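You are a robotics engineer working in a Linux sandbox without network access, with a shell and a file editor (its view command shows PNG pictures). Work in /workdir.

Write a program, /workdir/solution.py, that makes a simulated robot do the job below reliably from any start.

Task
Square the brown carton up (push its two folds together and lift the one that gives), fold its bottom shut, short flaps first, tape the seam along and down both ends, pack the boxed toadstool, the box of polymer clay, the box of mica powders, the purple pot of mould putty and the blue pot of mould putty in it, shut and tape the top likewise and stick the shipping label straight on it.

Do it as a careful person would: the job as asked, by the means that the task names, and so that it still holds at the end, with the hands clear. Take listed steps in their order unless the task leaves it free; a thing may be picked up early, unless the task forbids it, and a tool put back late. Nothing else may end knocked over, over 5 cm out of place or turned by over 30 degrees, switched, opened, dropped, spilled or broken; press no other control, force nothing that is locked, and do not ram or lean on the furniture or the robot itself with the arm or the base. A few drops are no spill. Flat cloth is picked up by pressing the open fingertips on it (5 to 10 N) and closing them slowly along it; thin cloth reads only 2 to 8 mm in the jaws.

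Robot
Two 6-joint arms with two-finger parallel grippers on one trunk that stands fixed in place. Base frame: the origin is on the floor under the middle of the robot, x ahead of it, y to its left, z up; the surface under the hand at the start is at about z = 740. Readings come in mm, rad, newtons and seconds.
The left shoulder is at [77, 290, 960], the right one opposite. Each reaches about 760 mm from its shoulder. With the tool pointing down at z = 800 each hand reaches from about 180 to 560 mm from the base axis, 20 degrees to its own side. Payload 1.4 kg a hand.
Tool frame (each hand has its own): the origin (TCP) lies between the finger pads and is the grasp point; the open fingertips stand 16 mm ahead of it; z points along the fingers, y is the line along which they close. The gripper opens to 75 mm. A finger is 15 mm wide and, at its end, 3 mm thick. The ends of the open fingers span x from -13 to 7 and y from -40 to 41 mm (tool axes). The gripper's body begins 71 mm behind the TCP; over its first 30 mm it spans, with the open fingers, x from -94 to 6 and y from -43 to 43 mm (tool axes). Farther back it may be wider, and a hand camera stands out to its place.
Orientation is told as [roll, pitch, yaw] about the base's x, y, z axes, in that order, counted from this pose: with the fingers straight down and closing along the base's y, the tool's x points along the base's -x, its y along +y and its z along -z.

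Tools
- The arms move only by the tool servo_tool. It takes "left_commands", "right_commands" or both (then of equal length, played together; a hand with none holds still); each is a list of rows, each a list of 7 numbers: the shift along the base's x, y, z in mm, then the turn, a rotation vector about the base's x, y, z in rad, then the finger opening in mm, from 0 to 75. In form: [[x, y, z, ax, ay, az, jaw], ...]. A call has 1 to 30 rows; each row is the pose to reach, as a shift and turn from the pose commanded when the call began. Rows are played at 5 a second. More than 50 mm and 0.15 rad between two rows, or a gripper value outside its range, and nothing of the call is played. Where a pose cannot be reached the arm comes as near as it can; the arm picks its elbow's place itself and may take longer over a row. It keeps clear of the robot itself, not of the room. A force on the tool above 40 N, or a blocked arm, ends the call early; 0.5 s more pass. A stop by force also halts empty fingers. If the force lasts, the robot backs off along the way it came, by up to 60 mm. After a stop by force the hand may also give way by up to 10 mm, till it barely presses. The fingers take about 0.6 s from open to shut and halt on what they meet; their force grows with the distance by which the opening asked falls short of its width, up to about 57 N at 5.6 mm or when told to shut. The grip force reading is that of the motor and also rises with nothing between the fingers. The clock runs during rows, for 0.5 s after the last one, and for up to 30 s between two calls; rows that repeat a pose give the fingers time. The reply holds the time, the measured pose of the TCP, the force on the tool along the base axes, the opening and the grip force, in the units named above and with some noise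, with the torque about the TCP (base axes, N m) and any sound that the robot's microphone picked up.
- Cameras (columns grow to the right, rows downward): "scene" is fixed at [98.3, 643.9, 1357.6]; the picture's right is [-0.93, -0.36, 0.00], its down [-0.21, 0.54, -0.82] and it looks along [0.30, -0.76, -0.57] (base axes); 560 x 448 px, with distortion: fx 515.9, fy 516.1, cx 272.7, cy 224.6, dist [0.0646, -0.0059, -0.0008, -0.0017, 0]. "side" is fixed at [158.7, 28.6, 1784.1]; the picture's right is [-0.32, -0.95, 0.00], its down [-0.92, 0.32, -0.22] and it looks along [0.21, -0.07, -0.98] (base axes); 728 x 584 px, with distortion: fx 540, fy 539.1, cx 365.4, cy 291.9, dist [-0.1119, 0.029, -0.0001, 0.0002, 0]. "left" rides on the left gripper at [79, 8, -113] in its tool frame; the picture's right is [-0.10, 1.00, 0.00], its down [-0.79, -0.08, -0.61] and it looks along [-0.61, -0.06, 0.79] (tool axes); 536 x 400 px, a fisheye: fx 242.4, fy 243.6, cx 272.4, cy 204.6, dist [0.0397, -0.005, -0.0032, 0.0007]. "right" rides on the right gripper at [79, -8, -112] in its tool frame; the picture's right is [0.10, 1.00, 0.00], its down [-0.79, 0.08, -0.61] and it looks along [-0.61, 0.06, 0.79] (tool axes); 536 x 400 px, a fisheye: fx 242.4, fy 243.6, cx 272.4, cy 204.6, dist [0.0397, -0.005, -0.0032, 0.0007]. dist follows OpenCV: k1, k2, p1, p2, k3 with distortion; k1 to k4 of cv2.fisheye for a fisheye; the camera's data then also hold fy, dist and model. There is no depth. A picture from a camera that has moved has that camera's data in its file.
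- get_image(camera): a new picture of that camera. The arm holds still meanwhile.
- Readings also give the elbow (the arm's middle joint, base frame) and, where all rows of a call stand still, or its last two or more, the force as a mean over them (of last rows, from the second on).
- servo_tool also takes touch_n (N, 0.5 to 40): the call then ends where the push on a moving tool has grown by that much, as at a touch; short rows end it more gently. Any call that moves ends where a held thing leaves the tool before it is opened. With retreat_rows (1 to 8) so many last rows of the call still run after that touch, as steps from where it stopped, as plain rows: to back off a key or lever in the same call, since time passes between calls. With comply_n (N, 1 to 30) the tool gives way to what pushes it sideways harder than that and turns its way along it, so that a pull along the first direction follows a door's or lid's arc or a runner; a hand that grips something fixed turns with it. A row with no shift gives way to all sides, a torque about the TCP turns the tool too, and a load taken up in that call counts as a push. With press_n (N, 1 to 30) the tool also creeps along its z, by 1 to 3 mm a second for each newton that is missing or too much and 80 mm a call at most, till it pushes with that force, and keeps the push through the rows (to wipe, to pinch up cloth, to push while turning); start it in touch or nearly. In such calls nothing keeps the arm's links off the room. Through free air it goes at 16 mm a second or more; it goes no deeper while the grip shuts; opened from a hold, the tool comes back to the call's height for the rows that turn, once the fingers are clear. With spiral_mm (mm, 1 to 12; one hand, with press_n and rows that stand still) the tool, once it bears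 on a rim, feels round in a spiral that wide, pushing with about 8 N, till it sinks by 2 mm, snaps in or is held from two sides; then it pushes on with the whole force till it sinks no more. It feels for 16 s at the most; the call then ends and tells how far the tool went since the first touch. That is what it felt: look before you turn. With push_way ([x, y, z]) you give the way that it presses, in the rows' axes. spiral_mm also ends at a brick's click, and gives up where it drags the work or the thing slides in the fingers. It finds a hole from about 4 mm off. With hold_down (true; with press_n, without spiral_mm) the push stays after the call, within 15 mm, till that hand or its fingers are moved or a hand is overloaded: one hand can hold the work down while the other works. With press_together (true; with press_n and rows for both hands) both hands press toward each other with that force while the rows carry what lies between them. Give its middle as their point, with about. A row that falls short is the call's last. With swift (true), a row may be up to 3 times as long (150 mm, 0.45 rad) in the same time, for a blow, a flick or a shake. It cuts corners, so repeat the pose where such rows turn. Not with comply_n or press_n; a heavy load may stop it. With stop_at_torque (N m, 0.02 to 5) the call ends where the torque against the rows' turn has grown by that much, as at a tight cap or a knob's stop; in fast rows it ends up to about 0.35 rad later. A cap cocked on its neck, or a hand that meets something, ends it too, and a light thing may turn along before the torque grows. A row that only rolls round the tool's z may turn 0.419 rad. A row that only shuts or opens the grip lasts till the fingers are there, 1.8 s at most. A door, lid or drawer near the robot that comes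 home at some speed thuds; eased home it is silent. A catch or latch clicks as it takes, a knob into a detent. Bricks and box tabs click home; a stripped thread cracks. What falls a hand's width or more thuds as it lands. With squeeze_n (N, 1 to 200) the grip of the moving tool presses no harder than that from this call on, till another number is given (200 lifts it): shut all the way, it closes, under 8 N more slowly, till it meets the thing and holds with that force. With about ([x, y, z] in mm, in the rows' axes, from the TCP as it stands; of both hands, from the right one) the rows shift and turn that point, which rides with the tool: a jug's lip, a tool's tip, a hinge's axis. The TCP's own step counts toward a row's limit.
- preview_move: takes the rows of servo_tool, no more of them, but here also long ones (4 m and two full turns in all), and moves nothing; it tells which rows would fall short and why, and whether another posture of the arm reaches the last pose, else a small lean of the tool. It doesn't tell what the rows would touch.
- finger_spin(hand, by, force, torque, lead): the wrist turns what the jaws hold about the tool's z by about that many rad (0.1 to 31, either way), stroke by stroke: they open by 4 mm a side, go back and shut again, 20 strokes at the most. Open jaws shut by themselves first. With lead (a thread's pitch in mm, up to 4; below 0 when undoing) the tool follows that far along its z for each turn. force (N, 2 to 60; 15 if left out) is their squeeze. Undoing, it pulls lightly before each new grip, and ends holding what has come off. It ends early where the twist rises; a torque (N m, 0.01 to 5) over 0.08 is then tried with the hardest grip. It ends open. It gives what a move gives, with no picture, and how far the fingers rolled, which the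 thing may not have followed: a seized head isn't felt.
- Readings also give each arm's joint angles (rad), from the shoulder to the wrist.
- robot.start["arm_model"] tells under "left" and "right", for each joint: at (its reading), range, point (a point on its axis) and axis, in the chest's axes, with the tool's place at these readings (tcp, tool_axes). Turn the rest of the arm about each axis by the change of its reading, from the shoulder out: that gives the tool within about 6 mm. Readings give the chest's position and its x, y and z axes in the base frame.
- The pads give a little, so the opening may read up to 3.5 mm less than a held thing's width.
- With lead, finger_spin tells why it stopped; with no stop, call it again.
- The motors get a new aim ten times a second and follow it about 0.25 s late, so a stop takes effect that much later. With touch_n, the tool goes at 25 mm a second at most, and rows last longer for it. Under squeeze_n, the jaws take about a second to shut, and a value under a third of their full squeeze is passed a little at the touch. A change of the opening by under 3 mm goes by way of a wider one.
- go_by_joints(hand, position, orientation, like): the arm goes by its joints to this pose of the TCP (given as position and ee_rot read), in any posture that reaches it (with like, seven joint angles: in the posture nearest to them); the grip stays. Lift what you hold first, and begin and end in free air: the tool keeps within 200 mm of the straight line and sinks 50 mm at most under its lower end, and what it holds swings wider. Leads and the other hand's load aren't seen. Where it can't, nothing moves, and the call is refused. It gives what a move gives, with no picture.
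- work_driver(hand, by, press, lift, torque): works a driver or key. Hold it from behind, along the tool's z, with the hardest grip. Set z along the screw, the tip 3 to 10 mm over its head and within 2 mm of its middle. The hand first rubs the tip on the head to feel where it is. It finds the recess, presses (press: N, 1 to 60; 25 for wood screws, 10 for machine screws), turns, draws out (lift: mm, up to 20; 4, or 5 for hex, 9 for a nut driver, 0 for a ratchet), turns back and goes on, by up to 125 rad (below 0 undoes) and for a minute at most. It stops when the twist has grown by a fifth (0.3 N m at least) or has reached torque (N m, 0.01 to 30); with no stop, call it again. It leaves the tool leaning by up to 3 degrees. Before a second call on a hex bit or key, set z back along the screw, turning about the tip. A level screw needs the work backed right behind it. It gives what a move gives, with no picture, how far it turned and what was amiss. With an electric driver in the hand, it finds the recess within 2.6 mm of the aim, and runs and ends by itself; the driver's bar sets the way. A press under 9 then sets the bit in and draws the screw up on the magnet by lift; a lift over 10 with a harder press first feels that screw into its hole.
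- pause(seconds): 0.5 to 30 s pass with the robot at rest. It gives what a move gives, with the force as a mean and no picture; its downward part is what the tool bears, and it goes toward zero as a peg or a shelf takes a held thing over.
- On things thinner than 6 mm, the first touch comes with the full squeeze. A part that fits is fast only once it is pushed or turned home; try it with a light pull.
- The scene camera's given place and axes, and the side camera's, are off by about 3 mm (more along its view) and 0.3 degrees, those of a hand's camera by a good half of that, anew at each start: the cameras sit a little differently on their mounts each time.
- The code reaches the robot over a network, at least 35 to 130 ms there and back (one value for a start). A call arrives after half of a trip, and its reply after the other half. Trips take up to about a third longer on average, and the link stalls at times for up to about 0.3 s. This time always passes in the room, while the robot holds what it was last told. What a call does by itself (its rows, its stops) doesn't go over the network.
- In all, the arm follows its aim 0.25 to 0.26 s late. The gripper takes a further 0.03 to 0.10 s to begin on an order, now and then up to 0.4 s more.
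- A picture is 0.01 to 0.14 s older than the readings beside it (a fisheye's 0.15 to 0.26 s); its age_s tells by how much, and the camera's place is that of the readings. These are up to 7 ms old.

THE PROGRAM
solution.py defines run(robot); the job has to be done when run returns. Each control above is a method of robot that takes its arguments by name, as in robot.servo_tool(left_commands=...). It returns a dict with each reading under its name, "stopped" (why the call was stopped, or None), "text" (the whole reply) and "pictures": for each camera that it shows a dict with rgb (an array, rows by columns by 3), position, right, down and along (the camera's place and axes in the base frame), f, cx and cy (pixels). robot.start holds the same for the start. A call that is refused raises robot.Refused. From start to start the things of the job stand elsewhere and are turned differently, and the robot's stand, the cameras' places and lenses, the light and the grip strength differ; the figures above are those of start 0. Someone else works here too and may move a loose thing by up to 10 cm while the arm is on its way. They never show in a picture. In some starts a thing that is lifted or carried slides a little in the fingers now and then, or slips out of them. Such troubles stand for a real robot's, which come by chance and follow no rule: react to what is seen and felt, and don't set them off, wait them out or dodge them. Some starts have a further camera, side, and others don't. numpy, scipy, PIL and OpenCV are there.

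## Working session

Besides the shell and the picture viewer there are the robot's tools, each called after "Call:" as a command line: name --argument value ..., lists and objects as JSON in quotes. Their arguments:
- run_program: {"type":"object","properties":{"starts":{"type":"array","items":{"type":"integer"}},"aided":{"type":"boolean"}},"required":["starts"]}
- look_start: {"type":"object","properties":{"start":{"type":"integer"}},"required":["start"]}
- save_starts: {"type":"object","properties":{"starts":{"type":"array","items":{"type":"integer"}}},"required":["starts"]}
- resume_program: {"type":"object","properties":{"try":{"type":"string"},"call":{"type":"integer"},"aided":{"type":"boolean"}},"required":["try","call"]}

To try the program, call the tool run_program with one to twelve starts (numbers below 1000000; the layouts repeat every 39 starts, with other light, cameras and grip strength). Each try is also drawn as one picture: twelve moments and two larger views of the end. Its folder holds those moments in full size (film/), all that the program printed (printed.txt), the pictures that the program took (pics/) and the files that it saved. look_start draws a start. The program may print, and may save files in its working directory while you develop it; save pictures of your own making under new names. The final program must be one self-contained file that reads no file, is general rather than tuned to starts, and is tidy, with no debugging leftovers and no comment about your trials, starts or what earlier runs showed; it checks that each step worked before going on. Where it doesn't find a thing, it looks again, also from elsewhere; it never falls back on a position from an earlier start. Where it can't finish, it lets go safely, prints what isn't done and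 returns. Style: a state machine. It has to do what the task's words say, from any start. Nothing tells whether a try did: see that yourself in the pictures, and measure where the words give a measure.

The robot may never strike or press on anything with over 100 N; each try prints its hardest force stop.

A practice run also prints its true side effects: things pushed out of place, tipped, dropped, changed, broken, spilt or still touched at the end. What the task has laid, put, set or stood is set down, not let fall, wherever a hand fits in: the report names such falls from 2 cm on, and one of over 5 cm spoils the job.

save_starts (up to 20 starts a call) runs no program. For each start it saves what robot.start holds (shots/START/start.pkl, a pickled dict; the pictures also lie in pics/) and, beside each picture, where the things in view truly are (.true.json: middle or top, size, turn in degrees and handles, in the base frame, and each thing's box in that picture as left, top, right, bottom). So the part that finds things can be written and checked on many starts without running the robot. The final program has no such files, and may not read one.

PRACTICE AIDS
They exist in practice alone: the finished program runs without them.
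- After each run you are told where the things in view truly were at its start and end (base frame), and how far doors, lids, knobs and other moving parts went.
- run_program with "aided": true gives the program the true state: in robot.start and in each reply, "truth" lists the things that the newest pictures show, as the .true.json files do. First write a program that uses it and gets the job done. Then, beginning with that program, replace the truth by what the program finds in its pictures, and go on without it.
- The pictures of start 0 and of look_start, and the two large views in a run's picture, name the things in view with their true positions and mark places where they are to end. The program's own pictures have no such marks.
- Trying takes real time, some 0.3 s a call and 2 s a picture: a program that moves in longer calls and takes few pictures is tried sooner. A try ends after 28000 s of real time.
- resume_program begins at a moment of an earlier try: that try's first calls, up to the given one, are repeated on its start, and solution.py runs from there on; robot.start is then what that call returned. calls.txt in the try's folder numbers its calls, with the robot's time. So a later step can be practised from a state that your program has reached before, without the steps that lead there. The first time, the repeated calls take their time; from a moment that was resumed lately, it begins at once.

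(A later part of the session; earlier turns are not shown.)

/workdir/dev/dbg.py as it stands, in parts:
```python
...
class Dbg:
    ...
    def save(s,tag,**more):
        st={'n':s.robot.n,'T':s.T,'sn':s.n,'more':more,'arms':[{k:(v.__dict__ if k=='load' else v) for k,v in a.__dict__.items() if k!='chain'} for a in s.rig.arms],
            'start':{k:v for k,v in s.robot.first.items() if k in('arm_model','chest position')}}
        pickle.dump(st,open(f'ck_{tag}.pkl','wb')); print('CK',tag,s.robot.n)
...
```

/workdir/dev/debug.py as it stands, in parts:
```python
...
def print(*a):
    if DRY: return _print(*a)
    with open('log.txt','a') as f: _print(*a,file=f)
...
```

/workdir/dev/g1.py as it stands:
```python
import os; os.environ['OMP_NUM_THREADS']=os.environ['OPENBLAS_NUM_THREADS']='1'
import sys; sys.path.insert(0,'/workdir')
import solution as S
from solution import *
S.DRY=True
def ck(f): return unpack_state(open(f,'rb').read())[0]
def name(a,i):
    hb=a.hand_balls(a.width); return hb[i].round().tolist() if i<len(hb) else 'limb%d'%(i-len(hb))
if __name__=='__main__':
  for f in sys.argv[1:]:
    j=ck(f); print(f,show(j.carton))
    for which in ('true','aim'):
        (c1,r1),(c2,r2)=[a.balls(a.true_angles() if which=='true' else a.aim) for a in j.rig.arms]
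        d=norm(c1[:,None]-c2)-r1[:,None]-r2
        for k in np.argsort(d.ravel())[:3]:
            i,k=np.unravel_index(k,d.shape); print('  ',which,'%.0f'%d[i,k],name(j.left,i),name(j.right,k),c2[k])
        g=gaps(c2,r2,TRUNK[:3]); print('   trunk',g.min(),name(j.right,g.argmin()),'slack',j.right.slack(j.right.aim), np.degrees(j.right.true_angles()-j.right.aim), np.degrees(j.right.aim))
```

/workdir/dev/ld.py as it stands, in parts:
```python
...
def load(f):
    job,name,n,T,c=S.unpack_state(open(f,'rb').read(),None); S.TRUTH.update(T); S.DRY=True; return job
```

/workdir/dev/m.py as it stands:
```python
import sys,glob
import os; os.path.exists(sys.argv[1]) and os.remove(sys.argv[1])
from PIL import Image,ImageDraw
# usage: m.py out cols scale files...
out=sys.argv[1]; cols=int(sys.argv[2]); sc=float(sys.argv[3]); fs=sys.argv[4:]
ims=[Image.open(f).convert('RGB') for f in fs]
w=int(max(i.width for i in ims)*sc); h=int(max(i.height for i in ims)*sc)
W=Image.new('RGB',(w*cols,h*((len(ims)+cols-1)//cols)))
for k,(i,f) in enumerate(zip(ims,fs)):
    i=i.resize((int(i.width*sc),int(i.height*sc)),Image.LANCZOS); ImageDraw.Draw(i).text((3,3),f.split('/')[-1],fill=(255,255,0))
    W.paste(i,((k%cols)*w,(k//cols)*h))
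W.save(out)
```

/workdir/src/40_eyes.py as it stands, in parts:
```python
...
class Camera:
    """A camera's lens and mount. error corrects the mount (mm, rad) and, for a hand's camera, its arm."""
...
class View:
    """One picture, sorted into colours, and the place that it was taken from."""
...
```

```bash
cd /workdir; for d in runs/088_*; do echo "== ${d##*/} side=$(ls $d/pics | grep -c side.png) $(grep -E '^survey \(' $d/log.txt | cut -c1-40)"; grep -B1 -E "^TROUBLE" $d/log.txt | grep -v "^--" | cut -c1-210; tail -1 $d/log.txt | cut -c1-60; done; sed -n 2p runs/088_start3[2357]/log.txt;  for d in runs/08[78]_*; do grep -A1 -E '^survey \(' $d/log.txt | tail -1; done
```

```text
== 088_start32 side=81 survey (492,-108,117) - 0.80 - - - - - -
The job is done.
== 088_start33 side=89 survey (338,-159,92) - 0.56 - - - - - - 
pack: the purple pot of mould putty has moved
TROUBLE [('pack', 2049), ('take', 1781), ('confirm', 1472)] 
The job is done.
== 088_start34 side=7 
survey: not everything is to be seen
TROUBLE [('survey', 1439)]  461/680/0% 1423/1641/1% 749/1079/0% 167/376/14% 478/648/2% 384/531/3% 322/556/4% 181/322/8%
survey: not everything is to be seen
TROUBLE [('survey', 1439)]  425/613/0% 1512/1664/0% 634/886/0% 110/284/14% 397/521/0% 306/420/0% 270/455/0% 173/290/5%
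survey: not everything is to be seen
TROUBLE [('survey', 1439)]  387/582/0% 1433/1654/1% 636/960/0% 97/256/13% 384/540/3% 283/419/4% 258/472/4% 196/321/7%
Not done: squaring the carton, shutting and taping the botto
== 088_start35 side=108 survey (401,-136,90) - 0.76 - - - - - - 
tape: stopped in row 19 (right hand): the arm was blocked; the commanded pose is now the measured one
TROUBLE [('tape', 1918), ('lay_gun', 1850), ('lay', 1796), ('go', 1368), ('follow', 497), ('play', 535)] snap+stopped in rstopped in row 19 (right hand): the arm was blocked; the commanded pose is now the measu
pack: the box of polymer clay has moved
TROUBLE [('pack', 2049), ('take', 1781), ('confirm', 1472)] 
pack: the box of polymer clay has moved
TROUBLE [('pack', 2049), ('take', 1781), ('confirm', 1472)] 
pack: the box of polymer clay has moved
TROUBLE [('pack', 2049), ('take', 1781), ('confirm', 1472)] 
pack: the box of mica powders has moved
TROUBLE [('pack', 2049), ('take', 1781), ('confirm', 1472)] 
tape: stopped in row 12 (right hand): the arm was blocked; the commanded pose is now the measured one
TROUBLE [('tape', 1918), ('lay_gun', 1850), ('lay', 1796), ('go', 1368), ('follow', 497), ('play', 535)] snap+stopped in rstopped in row 12 (right hand): the arm was blocked; the commanded pose is now the measu
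recover: stopped in row 5 (right hand): the arm was blocked; the commanded pose is now the measured one
TROUBLE [('recover', 1289), ('let_go', 1268), ('move', 488), ('play', 535)] stopped in rstopped in row 5 (right hand): the arm was blocked; the commanded pose is now the measured one
lay_label: the label is not in the fingers
TROUBLE [('lay_label', 2110)] 
lay_label: the label is not in the fingers
TROUBLE [('lay_label', 2110)] 
The job is done.
== 088_start36 side=7 
survey: not everything is to be seen
TROUBLE [('survey', 1439)]  474/581/4% 1219/1580/5% 801/1111/2% 221/380/13% 364/500/0% 284/495/7% 303/554/2% 202/411/11%
survey: not everything is to be seen
TROUBLE [('survey', 1439)]  401/513/5% 1233/1603/7% 858/1205/3% 119/297/25% 283/418/1% 233/465/8% 237/528/2% 171/404/11%
survey: not everything is to be seen
TROUBLE [('survey', 1439)]  415/534/5% 1117/1500/8% 946/1341/3% 172/343/21% 324/474/1% 244/493/8% 275/538/2% 183/429/9%
Not done: squaring the carton, shutting and taping the botto
== 088_start37 side=91 survey (370,-94,72) - 0.77 - - - - - - -
pack: the purple pot of mould putty has moved
TROUBLE [('pack', 2049), ('take', 1781), ('confirm', 1472)] 
The job is done.
== 088_start38 side=89 survey (518,-140,85) - 0.81 - - - - - - 
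park_gun: stopped in row 1 (right hand): the held thing left the tool; the commanded pose is now the measured one
TROUBLE [('park_gun', 1845), ('lay_gun', 1850), ('lay', 1796), ('go', 1368), ('follow', 497), ('play', 535)] stopped in rstopped in row 1 (right hand): the held thing left the tool; the commanded pose is now th
return_gun: stopped in row 1 (right hand): the held thing left the tool; the commanded pose is now the measured one
TROUBLE [('return_gun', 1857), ('lay_gun', 1850), ('lay', 1796), ('go', 1368), ('follow', 497), ('play', 535)] stopped in rstopped in row 1 (right hand): the held thing left the tool; the commanded pose is now 
The job is done.
== 088_start45 side=89 survey (364,-262,100) - 0.77 - - - - - -
flare_flaps: the carton has moved
TROUBLE [('flare_flaps', 1972), ('confirm', 1472)] 
flare_flaps: the carton has moved
TROUBLE [('flare_flaps', 1972), ('confirm', 1472)] 
The job is done.
== 088_start46 side=114 survey (355,-85,89) - 0.54 - - - - - - -
flare_flaps: the carton has moved
TROUBLE [('flare_flaps', 1972), ('confirm', 1472)] 
pack: the purple pot of mould putty has moved
TROUBLE [('pack', 2049), ('take', 1781), ('confirm', 1472)] 
pack: the right hand has no hold of the purple pot of mould putty
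TROUBLE [('pack', 2049), ('take', 1785), ('check_grip', 1212)] 
pack: an arm comes too near the robot itself
TROUBLE [('pack', 2049), ('take', 1780), ('go', 1368), ('follow', 497), ('play', 534)] right hand ot of reachapproached as far as the arm can: row 12 (row 12: the arm would meet the robot's body; short by 19.0 
pack: the purple pot of mould putty has moved
TROUBLE [('pack', 2049), ('take', 1781), ('confirm', 1472)] 
pack: the blue pot of mould putty has moved
TROUBLE [('pack', 2049), ('take', 1781), ('confirm', 1472)] 
The job is done.
== 088_start54 side=94 survey (495,-254,108) - 0.83 - - - - - -
tape: the tape does not take
TROUBLE [('tape', 1898)] 
pack: the boxed toadstool has moved
TROUBLE [('pack', 2049), ('take', 1781), ('confirm', 1472)] 
The job is done.
== 088_start56 side=76 survey (384,-242,92) - 0.67 - - - - - - 
pack: the blue pot of mould putty has moved
TROUBLE [('pack', 2049), ('take', 1781), ('confirm', 1472)] 
The job is done.
== 088_start68 side=89 survey (498,-239,90) - 0.76 - - - - - - 
tape: the tape does not take
TROUBLE [('tape', 1898)] 
pack: the blue pot of mould putty has moved
TROUBLE [('pack', 2049), ('take', 1781), ('confirm', 1472)] 
The job is done.
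   470/543/0% 1517/1628/0% 809/985/0% 201/287/5% 373/512/0% 370/522/0% 190/368/1% 237/382/2%
   477/568/0% 1490/1691/0% 921/1262/0% 224/311/8% 354/454/0% 265/387/0% 278/507/1% 147/287/2%
   606/684/0% 1791/1981/0% 730/860/0% 387/546/7% 388/477/0% 177/303/0% 274/410/1% 170/278/4%
   546/609/0% 1480/1689/0% 904/1103/0% 357/528/7% 395/465/0% 369/537/0% 324/537/1% 259/366/3%
   540/736/0% 1461/1580/0% 704/949/0% 398/591/5% 325/499/0% 497/775/0% 228/441/0% 251/450/4%
   538/682/0% 1538/1658/0% 724/921/0% 364/488/7% 501/646/0% 514/701/0% 201/323/2% 244/331/6%
   394/516/0% 1259/1421/0% 1095/1400/0% 247/418/7% 379/547/0% 275/411/0% 265/391/1% 235/448/3%
   626/735/0% 1419/1536/0% 711/879/0% 291/428/7% 507/648/0% 308/509/0% 289/446/0% 223/333/5%
   564/644/0% 1590/1784/0% 740/938/0% 268/417/8% 449/632/0% 340/519/0% 246/474/2% 274/377/1%
   563/637/0% 1288/1479/0% 590/852/0% 320/427/6% 334/440/0% 388/519/0% 327/569/2% 281/403/3%
   549/679/0% 1633/1819/1% 753/885/0% 277/411/7% 433/585/0% 256/437/0% 269/377/1% 326/555/3%
   493/596/0% 1490/1597/0% 770/974/0% 309/431/6% 472/634/0% 328/486/0% 343/569/2% 216/344/2%
   470/543/0% 1517/1628/0% 809/985/0% 201/287/5% 373/512/0% 370/522/0% 190/368/1% 237/382/2%
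   476/560/0% 1462/1651/0% 912/1195/0% 444/639/8% 329/418/0% 409/550/0% 285/470/1% 215/344/4%
   454/592/0% 1535/1675/0% 671/872/0% 304/406/7% 414/519/0% 325/479/0% 271/411/2% 204/300/3%
   538/649/0% 1599/1718/0% 868/1115/0% 342/494/8% 488/590/0% 331/417/0% 204/374/1% 188/296/5%
   664/743/0% 1643/1904/0% 788/1037/0% 303/387/5% 461/552/0% 427/625/0% 264/421/0% 177/256/3%
   481/636/0% 1368/1498/0% 986/1263/0% 261/402/4% 396/492/0% 287/490/0% 273/448/1% 206/363/4%
   423/568/0% 1385/1524/0% 820/1109/0% 341/537/7% 564/747/0% 524/709/0% 232/389/3% 264/374/5%
   224/607/0% 1620/1820/0% 853/1122/0% 239/330/8% 458/609/0% 342/496/0% 360/501/0% 222/309/1%
   557/689/0% 1251/1408/0% 882/1082/0% 300/434/6% 453/569/0% 336/418/0% 237/394/1% 249/390/3%
   607/681/0% 1677/1808/0% 854/1016/0% 327/460/6% 346/423/0% 427/612/0% 364/564/1% 216/432/5%
```

```bash
cd /workdir && sed -n '1,150p;304,332p' src/40_eyes.py; sed -n 1,88p src/30_things.py
```

```text
# ---------------------------------------------------------------- seeing

# Typical tints: the logarithms of red and of blue over green, in light that gives the table the first teal.
TINTS = {DARK: [(0, 0), (0.03, -0.07), (-0.08, 0.06)], TEAL: [(-0.2, -0.04), (-0.15, -0.05)],
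         BROWN: [(0.13, -0.23), (0.18, -0.3), (0.26, -0.42)], ORANGE: [(0.35, -0.7), (0.4, -0.62), (0.48, -0.9)],
         YELLOW: [(0.19, -1), (0.13, -0.7), (0.08, -0.5)], RED: [(0.8, -0.15), (0.45, -0.08)],
         GREEN: [(-0.5, -0.45), (-0.3, -0.28)], BLUE: [(-0.55, 0.4), (-0.3, 0.27)], PURPLE: [(0.32, 0.55), (0.17, 0.3)]}
Matches = namedtuple("Matches", "index pixels normals due")


def sample(image, pixels, outside=0):
    """An image's values at pixels (rows, columns, 2)."""
    way = cv2.INTER_NEAREST if image.dtype == np.uint8 else cv2.INTER_LINEAR
    return cv2.remap(image, pixels.astype(np.float32), None, way, borderValue=outside)


class Camera:
    """A camera's lens and mount. error corrects the mount (mm, rad) and, for a hand's camera, its arm."""

    def __init__(self, name, picture, arm=None):
        self.name, self.arm = name, arm
        self.f, self.centre = vec(picture["f"], picture.get("fy", picture["f"])), vec(picture["cx"], picture["cy"])
        self.dist = np.r_[picture.get("dist", []), np.zeros(5)][:5]
        self.fisheye = picture.get("model") == "fisheye"
        self.light = vec(0, 0, 4.6)
        p = vec(*picture["position"])
        R = Rotation.from_matrix(np.column_stack([picture[k] for k in ("right", "down", "along")])).as_matrix()
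        if arm:
            tcp, axes = arm.read_pose
            self.mount = axes.T @ (p - tcp), axes.T @ R
            self.spread = np.repeat((1.5, 0.003, 0.025, 0.045, 8, 0.012), (3, 3, 3, 3, 3, 2))
            self.jitter = np.repeat((0.2, 0.0003, 0.001, 0.0015, 1e-6, 1e-6), (3, 3, 3, 3, 3, 2))
        else:
            self.mount = p, R
            self.spread, self.jitter = np.repeat((3, 0.005), 3), np.repeat((0.2, 0.0003), 3)
        self.error = np.zeros(len(self.spread))
        self.shape = picture["rgb"].shape[1::-1]
        self.grid = self.rays(np.mgrid[1.5:self.shape[0]:4, 1.5:self.shape[1]:4].T)

    def place(self, q, error):
        """The camera's place and axes for joint angles without their offsets."""
        p, R = self.mount
        p, R = p + R @ error[:3], R @ rot(error[3:6])
        if self.arm:
            tcp, axes = self.arm.nominal.moved(error[12:]).forward(q + error[6:12])[:2]
            return tcp + axes @ p, axes @ R
        return p, R

    def pixels(self, points):
        """Where points of the camera's frame appear; far outside the picture for what the lens cannot see."""
        k, r = self.dist, norm(points[..., :2])[..., None] + 1e-9
        angle = np.arctan2(r, points[..., 2:])
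        if self.fisheye:
            flat = points[..., :2] / r * angle * np.polyval(np.r_[k[3::-1], 1], angle ** 2)
        else:
            flat = points[..., :2] / r * np.tan(np.minimum(angle, 1))
            square = (flat ** 2).sum(-1, keepdims=True)
            flat = flat * (np.polyval((k[4], k[1], k[0], 1), square) + 2 * flat @ k[3:1:-1, None]) + square * k[3:1:-1]
        return np.where(angle < (1.4 if self.fisheye else 0.95), flat * self.f + self.centre, -1e4)

    def rays(self, pixels):
        flat = ((pixels - self.centre) / self.f).reshape(-1, 1, 2)
        if self.fisheye:
            flat = cv2.fisheye.undistortPoints(flat, LEVEL, self.dist[:4])
        else:
            flat = cv2.undistortPoints(flat, LEVEL, self.dist)
        return unit(np.insert(flat.reshape(pixels.shape), 2, 1, -1))


class View:
    """One picture, sorted into colours, and the place that it was taken from."""

    def __init__(self, camera, rgb, q, balls):
        self.camera, self.q, self.slip = camera, q, np.zeros(len(camera.error))
        self.settle()
        self.rgb = cv2.GaussianBlur(np.float32(rgb), (0, 0), 0.8) + 8
        red, green, blue = np.moveaxis(np.log(self.rgb), -1, 0)
        tint = np.dstack([red - green, blue - green, (red + green + blue) / 3])
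        table = tint[(norm(tint[..., :2] - camera.light[:2] - TINTS[TEAL][0]) < 0.1) & (tint[..., 2] > 3.9)]
        if len(table) > 3000:
            camera.light = np.median(table, 0) - (*TINTS[TEAL][0], 0)
        red, blue, bright = np.moveaxis(tint - np.float32(camera.light), -1, 0)
        self.warmth = red - blue
        self.colours = np.uint8(np.argmin([np.min([(red - r) ** 2 + (blue - b) ** 2 for r, b in tints], 0)
                                           for tints in TINTS.values()], 0))
        self.colours[(self.colours == DARK) & (bright > -0.15)] = WHITE
        centres, radii = (balls[0] - self.p) @ self.R, balls[1] + 8
        apart = norm(centres) > radii + 25
        arms = (camera.grid @ centres[apart].T > np.sqrt(norm(centres[apart]) ** 2 - radii[apart] ** 2)).any(-1)
        arms, rim = (cv2.resize(np.uint8(mask), camera.shape) > 0 for mask in (arms, camera.grid[..., 2] < 0.5))
        arms = cv2.erode(np.uint8(arms & np.isin(self.colours, (DARK, WHITE))), np.ones((3, 3)))
        self.colours[rim | (cv2.dilate(arms, np.ones((7, 7))) > 0)] = UNSEEN

    def settle(self):
        self.p, self.R = self.camera.place(self.q, self.camera.error + self.slip)

    def pixels(self, points):
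        return self.camera.pixels((points - self.p) @ self.R)

    def colours_at(self, points):
        return sample(self.colours, self.pixels(points.reshape(-1, *points.shape[-2:])), UNSEEN).reshape(points.shape[:-1])

    def sway(self):
        """How each of the camera's errors shifts and turns it."""
        error = self.camera.error + self.slip
        moved = [self.camera.place(self.q, error + step) for step in 1e-4 * np.eye(len(error))]
        return 1e4 * np.array([np.r_[p - self.p, (R @ self.R.T)[(2, 0, 1), (1, 2, 0)]] for p, R in moved]).T

    def cast(self, rays, solids):
        """The colour that each ray should meet, and how far away."""
        depths = np.array([solid.entry(self.p, rays) for solid in solids] + [np.full(len(rays), 1e5)])
        return np.array([solid.colour for solid in solids] + [UNSEEN])[depths.argmin(0)], depths.min(0)

    def shows(self, points, solids):
        """Which points are in plain sight."""
        return (self.colours_at(points) != UNSEEN) & (self.cast(unit(points - self.p), solids)[1] > norm(points - self.p) - 1)

    def contrast(self, points, tangents):
        """From 0 to 1, how plainly the picture has an edge at each point in that direction."""
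        pixels = self.pixels(points)
        along = unit(self.pixels(points + tangents) - pixels + 1e-9)[:, None]
        steps = np.linspace(-2, 2, 5)[:, None]
        patch = np.log([sample(self.rgb, pixels[:, None] + 2 * s * along + steps * along[..., ::-1] * (1, -1), 1).sum(-1)
                        for s in steps])
        return np.tanh(np.maximum(np.ptp(patch.mean(0), axis=1) - np.ptp(patch.mean(2), axis=0), 0) / 0.12)

    def match(self, points, tangents, colours, solids, reach):
        """Finds the picture's edges within so many pixels of where points on the edges of solids should appear."""
        pixels = self.pixels(points)
        along = self.pixels(points + tangents) - pixels
        index = np.flatnonzero(self.shows(points, solids) & (norm(along) > 0.15))
        if not len(index):
            return Matches(index, pixels[index], pixels[index], 0)
        pixels, along, own = pixels[index], unit(along[index]), colours[index]
        normals = along[:, ::-1] * (1, -1)

        def expected(aside):
            return self.cast(self.camera.rays(pixels + aside * normals) @ self.R.T, solids)[0]

        back, front = expected(-0.3), expected(0.3)
        normals[front == own] *= -1
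        outer = np.where(front == own, back, front)
        border = ((back == own) != (front == own)) & (expected(2) != own) & (expected(4) != own)
        steps = np.arange(-reach - 4, reach + 5)
        line = pixels[:, None] + steps[:, None] * normals[:, None]
        seen = sample(self.colours, line, UNSEEN)
        profile = sum(sample(self.rgb, line + s * along[:, None]) for s in (-1.5, 0, 1.5)) / 3
        slope = norm(np.gradient(profile, axis=1))[:, 3:-3]
        inside = (seen[:, :-6] == own[:, None]) | (seen[:, 1:-5] == own[:, None])
        beyond = seen[:, 6:]
class Eyes:
    """All cameras."""

    def __init__(self, rig):
        self.rig = rig
        self.cameras = {name: Camera(name, picture, getattr(rig, name, None))
                        for name, picture in rig.robot.start["pictures"].items()}

    def look(self, *arms, fixed=True):
        """New pictures from the cameras of these arms, and from the fixed ones."""
        self.rig.wait(0.5)
        balls = all_of(arm.balls(arm.true_angles()) for arm in self.rig.arms)
        return [View(camera, self.rig.robot.get_image(camera=name)["pictures"][name]["rgb"],
                     camera.arm and camera.arm.true_angles() - camera.arm.offset, balls)
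                for name, camera in self.cameras.items() if (camera.arm in arms if camera.arm else fixed)]

    def hidden(self, target, hands):
        """How far a hand at each of these places would reach into the fixed cameras' lines of sight."""
        return sum(np.maximum(190 - norm(np.cross(hands - target, unit(camera.mount[0] - target))), 0)
                   for camera in self.cameras.values() if not camera.arm)

    def vantages(self, arm, target, nearest, farthest):
        """For each of ANY_WAY a place of the hand from which its camera sees a point over the fingers, and the camera's."""
        p, R = self.cameras[arm.side].mount
        rays = unit(np.random.default_rng(0).uniform((-0.45, -0.55, 1), (0.45, -0.4, 1), (len(ANY_WAY), 3))) @ R.T
        eyes = target - np.linspace(nearest, farthest, len(rays))[:, None] * np.einsum("nij,nj->ni", ANY_WAY, rays)
        return eyes + ANY_WAY @ (arm.point - p), eyes


# ---------------------------------------------------------------- the things of the job

TABLE = 740.0
SIDES = LEFT, RIGHT, FAR, NEAR = "left", "right", "far", "near"
LYING, BOTTOM_UP, ON_ITS_BACK, UPRIGHT = 0, 90, 180, 270
DARK, TEAL, BROWN, ORANGE, YELLOW, RED, GREEN, BLUE, PURPLE, WHITE, UNSEEN = range(11)
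TRUNK = [(Block, (0, 0, 790), vec(334, 940, 200)), (Drum, (-57, 0, 1200), vec(80, 80, 700)),
         (Drum, (60, 300, 890), vec(140, 140, 200)), (Drum, (60, -300, 890), vec(140, 140, 200))]
UNEXPLORED = [Block(DARK, (600, 0, TABLE), (1000, 2000, 200))]


@dataclass(eq=False)
class Thing:
    """Something of known shape. PARTS lists its solids: kind, colour, middle, size and orientation in its own frame."""
    x: float = 0.0
    y: float = 0.0
    heading: float = 0.0
    level: float = TABLE
    pitch: float = 0.0
    roll: float = 0.0
    posture: np.ndarray = field(default_factory=LEVEL.copy)
    PARTS = ()
    name, squeeze = "", FULL_SQUEEZE

    @cached_property
    def axes(self):
        return turn(Z, self.heading) @ turn(Y, self.pitch) @ turn(X, self.roll) @ self.posture

    @property
    def origin(self):
        return vec(self.x, self.y, self.level)

    middle = origin

    def at(self, point):
        return self.origin + point @ self.axes.T

    def close_to(self, other):
        return norm(self.origin - other.origin) < 12 and cos(self.heading - other.heading) > cos(8)

    def riding(self, before, after):
        """Where it is when what it stands in has moved."""
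        angle = after.heading - before.heading
        x, y, _ = after.origin + turn(Z, angle) @ (self.origin - before.origin)
        return replace(self, x=x, y=y, heading=self.heading + angle)

    def solids(self, parts):
        axes = self.axes
        return [kind(colour, self.at(middle), size, axes @ own) for kind, colour, middle, size, own in parts]

    def looks(self):
        """The solids by which it is recognised."""
        return self.solids(self.PARTS)

    def blocks(self):
        """The solids that the arms keep clear of."""
        return self.looks()

    def bulk(self):
        """The solids by which it is searched for."""
        return self.looks()

    def postures(self):
        """The ways in which it may lie after a mishap, each with the turns to be tried."""
        return [(self, range(0, 360, 8))]


class Table(Thing):
    """The table top, from its front left corner on."""
    PARTS = [(Block, TEAL, (330, -440, -0.5), (660, 880, 1), LEVEL)]

    def blocks(self):
        return self.solids([(Block, TEAL, (500, -900, -100), (1000, 1800, 200), LEVEL)])

    def margin(self, points):
        """How far points lie within its edges."""
        ahead, left, _ = np.moveaxis((points - self.origin) @ self.axes, -1, 0)
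        return np.minimum(ahead, 440 - abs(left + 440))

    def bears(self, points):
        return self.margin(points) > 0


class Leaflet(Thing):
    """The instructions on their stand."""
    PARTS = [(Block, WHITE, (-29, 0, 132.5), (2, 420, 297), turn(Y, 27))]
```

```bash
cd /workdir && for d in shots/* runs/08[0-8]_*; do n=$(ls $d/pics 2>/dev/null | grep -c side.png); [ $n = 0 ] && echo -n "$d "; done; echo; P=runs/088_start34/pics; Q=runs/088_start36/pics; python3 dev/m.py /tmp/a.png 4 0.62 $(ls $P/*.png | sort | sed -n 5,12p) $(ls $Q/*.png | sort | sed -n 5,8p); sed -n 150,280p src/40_eyes.py; sed -n 225,286p src/30_things.py
```

```text
        beyond = seen[:, 6:]
        fits = inside & (beyond != own[:, None]) & (beyond != UNSEEN)
        worth = fits * np.sqrt(slope) * (1 + (beyond == outer[:, None])) / (1 + (steps[3:-3] / reach) ** 2 / 2)
        peak = (slope * (abs(steps[3:-3] - steps[3 + worth.argmax(1), None]) <= 2)).argmax(1)
        weights = slope * (abs(steps[3:-3] - steps[3 + peak, None]) <= 2)
        weights = np.maximum(weights - 0.5 * weights.max(1, keepdims=True), 1e-9)
        found = pixels + normals * (weights @ steps[3:-3] / weights.sum(1))[:, None]
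        good = border & (worth.max(1) > 1.3) & (abs(steps[3 + peak]) <= reach)
        return Matches(index[good], found[good], normals[good], (border & (good | (outer != UNSEEN))).sum())


def search(thing, views, reach, turns, allowed=None):
    """The place within reach, and the turn, at which a thing's colours agree best with the pictures."""
    step, turned = 4.0, [replace(thing, heading=thing.heading + angle) for angle in turns]
    corners = np.concatenate([solid.corners() for solid in thing.bulk()]) - (thing.x, thing.y, 0)
    size, (low, high) = int(norm(corners[:, :2]).max() / step) + 4, np.percentile(corners[:, 2], (0, 100))
    near, wide = (np.insert(step * np.mgrid[-n:n + 1, -n:n + 1].T + (thing.x, thing.y), 2, 0, -1)
                  for n in (size, size + int(reach / step)))
    scores = 0
    for level in np.linspace(high - 1, low + 1, min(4, 1 + int((high - low) / 20))):
        seen = np.array([view.colours_at(wide + level * Z) for view in views])
        for colour in {solid.colour for solid in thing.bulk()}:
            votes = np.full(UNSEEN + 1, -1, np.float32)
            votes[[DARK, WHITE, UNSEEN, colour]] = -0.2, -0.1, 0, 1
            evidence, masks = np.float32((votes[seen].sum(0) - 0.3) / ((seen != UNSEEN).sum(0) + 1)), []
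            for pose in turned:
                own = np.float32(gaps(near + level * Z, 0, [solid for solid in pose.bulk() if solid.colour == colour]) < 3)
                masks.append(own - 0.5 * (cv2.dilate(own, np.ones((7, 7))) - cv2.dilate(own, np.ones((3, 3)))))
            scores = scores + np.array([cv2.matchTemplate(evidence, mask, cv2.TM_CCORR) for mask in masks])
    places = wide[size:-size, size:-size]
    if allowed:
        scores[:, ~allowed(places)] = -np.inf
    k, i, j = np.unravel_index(scores.argmax(), scores.shape)
    return replace(turned[k], x=places[i, j, 0], y=places[i, j, 1])


def edges_of(things):
    solids = [solid for thing in things for solid in thing.looks()]
    edges = [solid.edges() for solid in solids]
    return *all_of(edges), np.repeat([solid.colour for solid in solids], [len(points) for points, _ in edges])


def fit(things, views, scenery=(), reaches=(10, 6, 3, 2), calibrate=False, **spreads):
    """Lays the edges of things on those in the pictures. spreads tell which fields may change, and by about how much.

    Gives the things, and for each picture how many edge points were found and how many should have been."""
    free = [(i, name, spread) for i in range(len(things))
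            for name, spread in {"x": 30, "y": 30, "heading": 15, **spreads}.items()]
    cameras = list(dict.fromkeys(view.camera for view in views)) if calibrate else []
    scales = [vec(*[spread for *_, spread in free])] + [c.spread for c in cameras] + [view.camera.jitter for view in views]
    cuts = np.cumsum([0] + [len(scale) for scale in scales])
    columns = {owner: slice(a, b) for owner, a, b in zip([None, *cameras, *views], cuts, cuts[1:])}
    values = np.concatenate([np.zeros(len(free))] + [c.error for c in cameras] + [view.slip for view in views])

    def changed(change):
        result = list(things)
        for (i, name, _), amount in zip(free, change):
            result[i] = replace(result[i], **{name: getattr(things[i], name) + amount})
        return result

    for reach in reaches:
        edges = edges_of(changed(values))
        solids = [solid for thing in (*changed(values), *scenery) for solid in thing.looks()]
        matches = [view.match(*edges, solids, reach) for view in views]
        motion = np.dstack([edges_of(changed(values[:len(free)] + step))[0] - edges[0] for step in 0.01 * np.eye(len(free))])
        rows, misses = [], []
        for view, (index, pixels, normals, _) in zip(views, matches):
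            points, row = edges[0][index], np.zeros((len(index), len(values)))
            slopes = ((view.pixels(points + LEVEL[:, None]) - view.pixels(points)) * normals).sum(-1).T
            row[:, columns[None]] = 100 * np.einsum("ni,nik->nk", slopes, motion[index])
            row[:, columns[view]] = -np.hstack([slopes, np.cross(points - view.p, slopes)]) @ view.sway()
            if calibrate:
                row[:, columns[view.camera]] = row[:, columns[view]]
            rows.append(row)
            misses.append(((pixels - view.pixels(points)) * normals).sum(-1))
        A, miss, prior, step = np.vstack(rows), np.concatenate(misses), np.concatenate(scales) ** -2.0, 0 * values
        for tolerance in np.geomspace(reach, 0.7, 6):
            weights = 0.3 / (1 + ((miss - A @ step) / tolerance) ** 2)
            step = np.linalg.solve(A.T * weights @ A + np.diag(prior), A.T @ (weights * miss) - prior * values)
        values = values + step
        for camera in cameras:
            camera.error = values[columns[camera]]
        for view in views:
            view.slip = values[columns[view]]
            view.settle()
    return changed(values), np.array([((abs(miss - row @ step) < 1.5).sum(), match.due)
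                                      for miss, row, match in zip(misses, rows, matches)])


def flap_angle(carton, k, views):
    """The angle at which a flap's rim and face agree best with the pictures."""
    angles = np.arange(-70, 101, 2)
    flaps = [carton.flap(k, angle) for angle in angles]
    rim = [(0, s, 1) for s in np.linspace(-0.9, 0.9, 16)] + [(0, s, r) for s in (-1, 1) for r in np.linspace(-0.4, 0.8, 4)]
    face = [(0, s, r) for s in np.linspace(-0.8, 0.8, 8) for r in (0.1, 0.5, 0.8)]
    outward = vec(1, 1, np.sign(carton.flap(k, 0).axes[:, 2] @ carton.up))
    rim, face = (np.concatenate([flap.centre + (part * outward * flap.half) @ flap.axes.T for flap in flaps]) for part in (rim, face))
    tangents = np.concatenate([np.repeat(flap.axes.T[1:], (16, 8), 0) for flap in flaps])
    others = carton.walls() + [carton.flap(j) for j in SIDES if j != k]
    score = -abs(angles - getattr(carton, k)) / 30
    for view in views:
        votes = ((view.contrast(rim, tangents) - 0.3) * view.shows(rim, others)
                 - ~np.isin(view.colours_at(face), (BROWN, ORANGE, YELLOW)) * view.shows(face, others) * 0.5)
        score = score + votes.reshape(len(angles), -1).sum(1)
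    SCORES[k] = score  # DEBUG
    return float(angles[score.argmax()])


def tape_shows(carton, views):
    """Whether the carton's upper end is warmer in tint along its middle than to both sides."""
    top, t, n = carton.frame()
    excess = 0
    for end in (-t, t):
        rows = top + np.outer((68, 80, 92), end) + vec(-8, 8, -45, 45)[:, None, None] * n
        warmths = [sample(view.warmth, view.pixels(rows)) for view in views if (view.colours_at(rows) != UNSEEN).all()]
        excess += max((np.median(warmth[:2].min(0) - warmth[2:].max(0)) for warmth in warmths), default=0)
    return excess > 0.3


def with_flaps_as_seen(carton, views, guess):
    """Freshly turned over or still bottom up, a carton has the same outline; the tape tells them apart."""
    if carton.roll in (LYING, ON_ITS_BACK):
        return carton.with_flap(FAR, flap_angle(carton, FAR, views))
    for angle, shut in ((90, carton.shut()), (0, replace(carton.shut(), roll=BOTTOM_UP))):
        if all(getattr(guess, k) == angle for k in SIDES) and (angle or guess.roll == UPRIGHT) and tape_shows(shut, views):
            return shut
    for k in (FAR, NEAR, LEFT, RIGHT):
        carton = carton.with_flap(k, flap_angle(carton, k, views))
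    return carton


    def opened(self, corner):
        """What it becomes when its right fold is raised."""
        x, y, _ = self.at((75 - 75 * cos(corner)) * X)
        return Carton(x, y, self.heading, corner=corner)


class Gun(Thing):
    """The tape gun on its side. Its frame has the origin under the roll's middle, x along the handle toward the nose."""
    PARTS = [(Drum, ORANGE, (0, 0, 28.7), (108, 108, 48.5), LEVEL), (Drum, RED, (0, 0, 28.7), (75.7, 75.7, 51), LEVEL),
             (Block, RED, (-124, -27, 28), (128, 20.5, 29), LEVEL)]
    GRIP, ROLLER = vec(-92, -27, 26.7), vec(105, -60, 28)
    name, width, leeway, mass, balance = "tape gun", 22, 43, 0.45, vec(-19, -12, 29)
    balls = np.array([(105, -60, 29, 27), (65, -40, 29, 27), (0, 0, 29, 58), (-130, -27, 29, 20), (-178, -27, 29, 20)], float)

    def blocks(self):
        return self.solids(self.PARTS[::2] + [(Block, DARK, (75, -44, 29), (92, 26, 58), turn(Z, -28))])


@dataclass(eq=False)
class Item(Thing):
    """A thing to be packed."""
    name: str = ""
    colour: int = RED
    size: tuple = ()
    squeeze: float = FULL_SQUEEZE
    leeway, mass, balance = 24, 0.1, 20 * Z

    @property
    def width(self):
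        return self.size[1]

    @property
    def balls(self):
        return np.array([(0, 0, self.size[2] - 15, self.size[0] / 2)])

    @property
    def round(self):
        return self.size[0] == self.size[1]

    @property
    def top(self):
        return vec(self.x, self.y, self.level + self.size[2])

    def looks(self):
        middle = self.at(self.size[2] / 2 * Z)
        if self.colour in (BLUE, PURPLE):
            return [Drum(self.colour, middle, sorted(self.size)[::-1], self.axes @ turn(X, 0 if self.round else 90))]
        return [Block(self.colour, middle, self.size, self.axes)]

    def postures(self):
        low, wide, long = sorted(self.size)
        poses = [replace(self, size=size) for size in dict.fromkeys(((long, wide, low), (long, low, wide), (wide, low, long)))]
        return [(pose, (0,) if pose.round else range(0, 180, 10)) for pose in poses]


GOODS = [Item(name="box of polymer clay", colour=GREEN, size=(62, 54, 34)),
         Item(name="boxed toadstool", colour=RED, size=(72, 52, 42), squeeze=20),
         Item(name="box of mica powders", colour=YELLOW, size=(76, 36, 32)),
         Item(name="purple pot of mould putty", colour=PURPLE, size=(54, 54, 42)),
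         Item(name="blue pot of mould putty", colour=BLUE, size=(54, 54, 42))]
```

View /tmp/a.png

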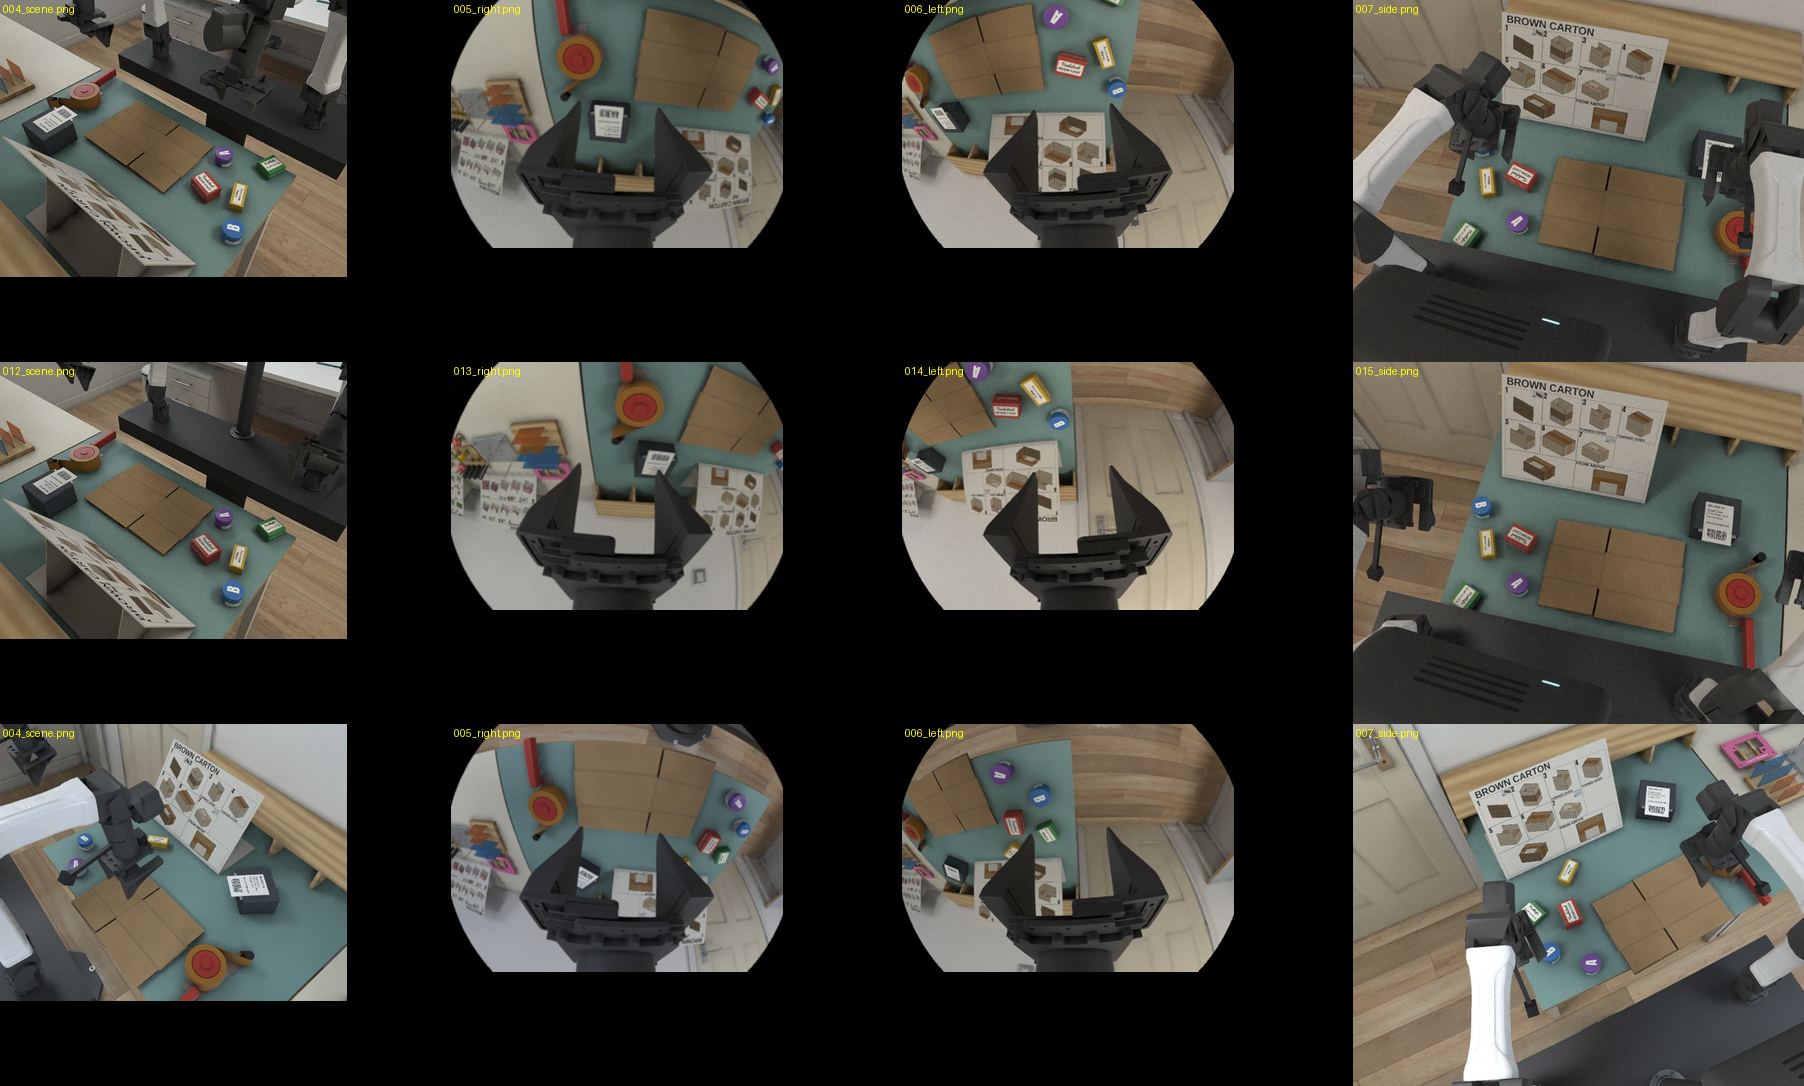

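```bash
cd /workdir && cat > dev/col.py <<'E'
import sys; sys.path.insert(0,'/workdir/dev')
from g1 import *
import json,glob
from PIL import Image
PAL=np.uint8([(40,40,40),(0,160,160),(150,100,50),(255,140,0),(255,255,0),(255,0,0),(0,255,0),(0,0,255),(170,0,255),(255,255,255),(0,0,0)])
def views(d,n=40):
    cams={}
    for f in sorted(glob.glob(d+'/pics/*.png'),key=lambda f:int(f.split('/')[-1].split('_')[0]))[4:n]:
        name=f.split('_')[-1][:-4]; pic=json.load(open(f[:-4]+'.json')); pic['rgb']=np.array(Image.open(f).convert('RGB'))
        c=cams.setdefault(name,None) or Camera(name,pic); cams[name]=c
        yield name,View(c,pic['rgb'],None,(np.array([[0,0,-1e4]]),np.ones(1))),pic['rgb']
if __name__=='__main__':
    rows=[]
    for d in sys.argv[1:]:
        L={}; row=[]
        for i,(name,v,rgb) in enumerate(views(d,28)):
            L.setdefault(name,[]).append('(%.2f %.2f %.1f)'%tuple(v.camera.light))
            if 4<=i<8: row.append(cv2.resize(PAL[v.colours],(500,390),interpolation=cv2.INTER_NEAREST))
        for k,l in L.items(): print(d[-2:],k,*l[:7])
        rows.append(np.hstack(row))
    Image.fromarray(np.vstack(rows)).save('/tmp/a.png')
E
python3 dev/col.py runs/088_start34 runs/088_start36 runs/088_start46
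```

```text
34 scene (0.01 -0.00 4.7) (0.01 -0.00 4.7)
34 right (0.00 -0.01 4.5) (-0.00 -0.01 4.6) (0.01 -0.01 4.5) (0.01 -0.01 4.7) (0.00 -0.01 4.6) (-0.01 -0.01 4.6) (-0.00 -0.01 4.5)
34 left (0.03 -0.03 4.7) (0.03 -0.03 4.7) (0.03 -0.03 4.6) (0.03 -0.03 4.6) (0.04 -0.03 4.7) (0.03 -0.03 4.6) (0.03 -0.03 4.6)
34 side (0.02 -0.02 4.6) (0.02 -0.01 4.6)
36 scene (-0.04 0.04 4.8) (-0.04 0.04 4.8)
36 right (-0.03 0.06 4.7) (-0.03 0.07 4.7) (-0.03 0.07 4.6) (-0.02 0.06 4.6) (-0.02 0.06 4.7) (-0.03 0.06 4.6) (-0.02 0.06 4.7)
36 left (-0.00 0.00 4.6) (-0.00 -0.00 4.7) (0.00 0.01 4.8) (0.00 0.01 4.9) (0.01 0.00 4.8) (0.01 0.00 4.8) (-0.00 0.00 4.7)
36 side (-0.03 0.03 4.8) (-0.03 0.03 4.8)
46 scene (-0.02 0.02 4.9) (-0.03 0.02 4.9)
46 right (0.00 -0.01 4.8) (-0.00 -0.00 4.8) (-0.00 -0.01 4.7) (-0.00 -0.00 4.6) (0.01 -0.01 4.7) (0.01 -0.01 4.7) (-0.00 -0.01 4.7)
46 left (-0.02 0.03 4.8) (-0.03 0.03 4.7) (-0.02 0.03 4.8) (-0.02 0.03 4.8) (-0.02 0.03 4.7) (-0.02 0.03 4.7) (-0.01 0.03 4.7)
46 side (-0.02 0.00 4.8) (-0.02 0.00 4.8)
```

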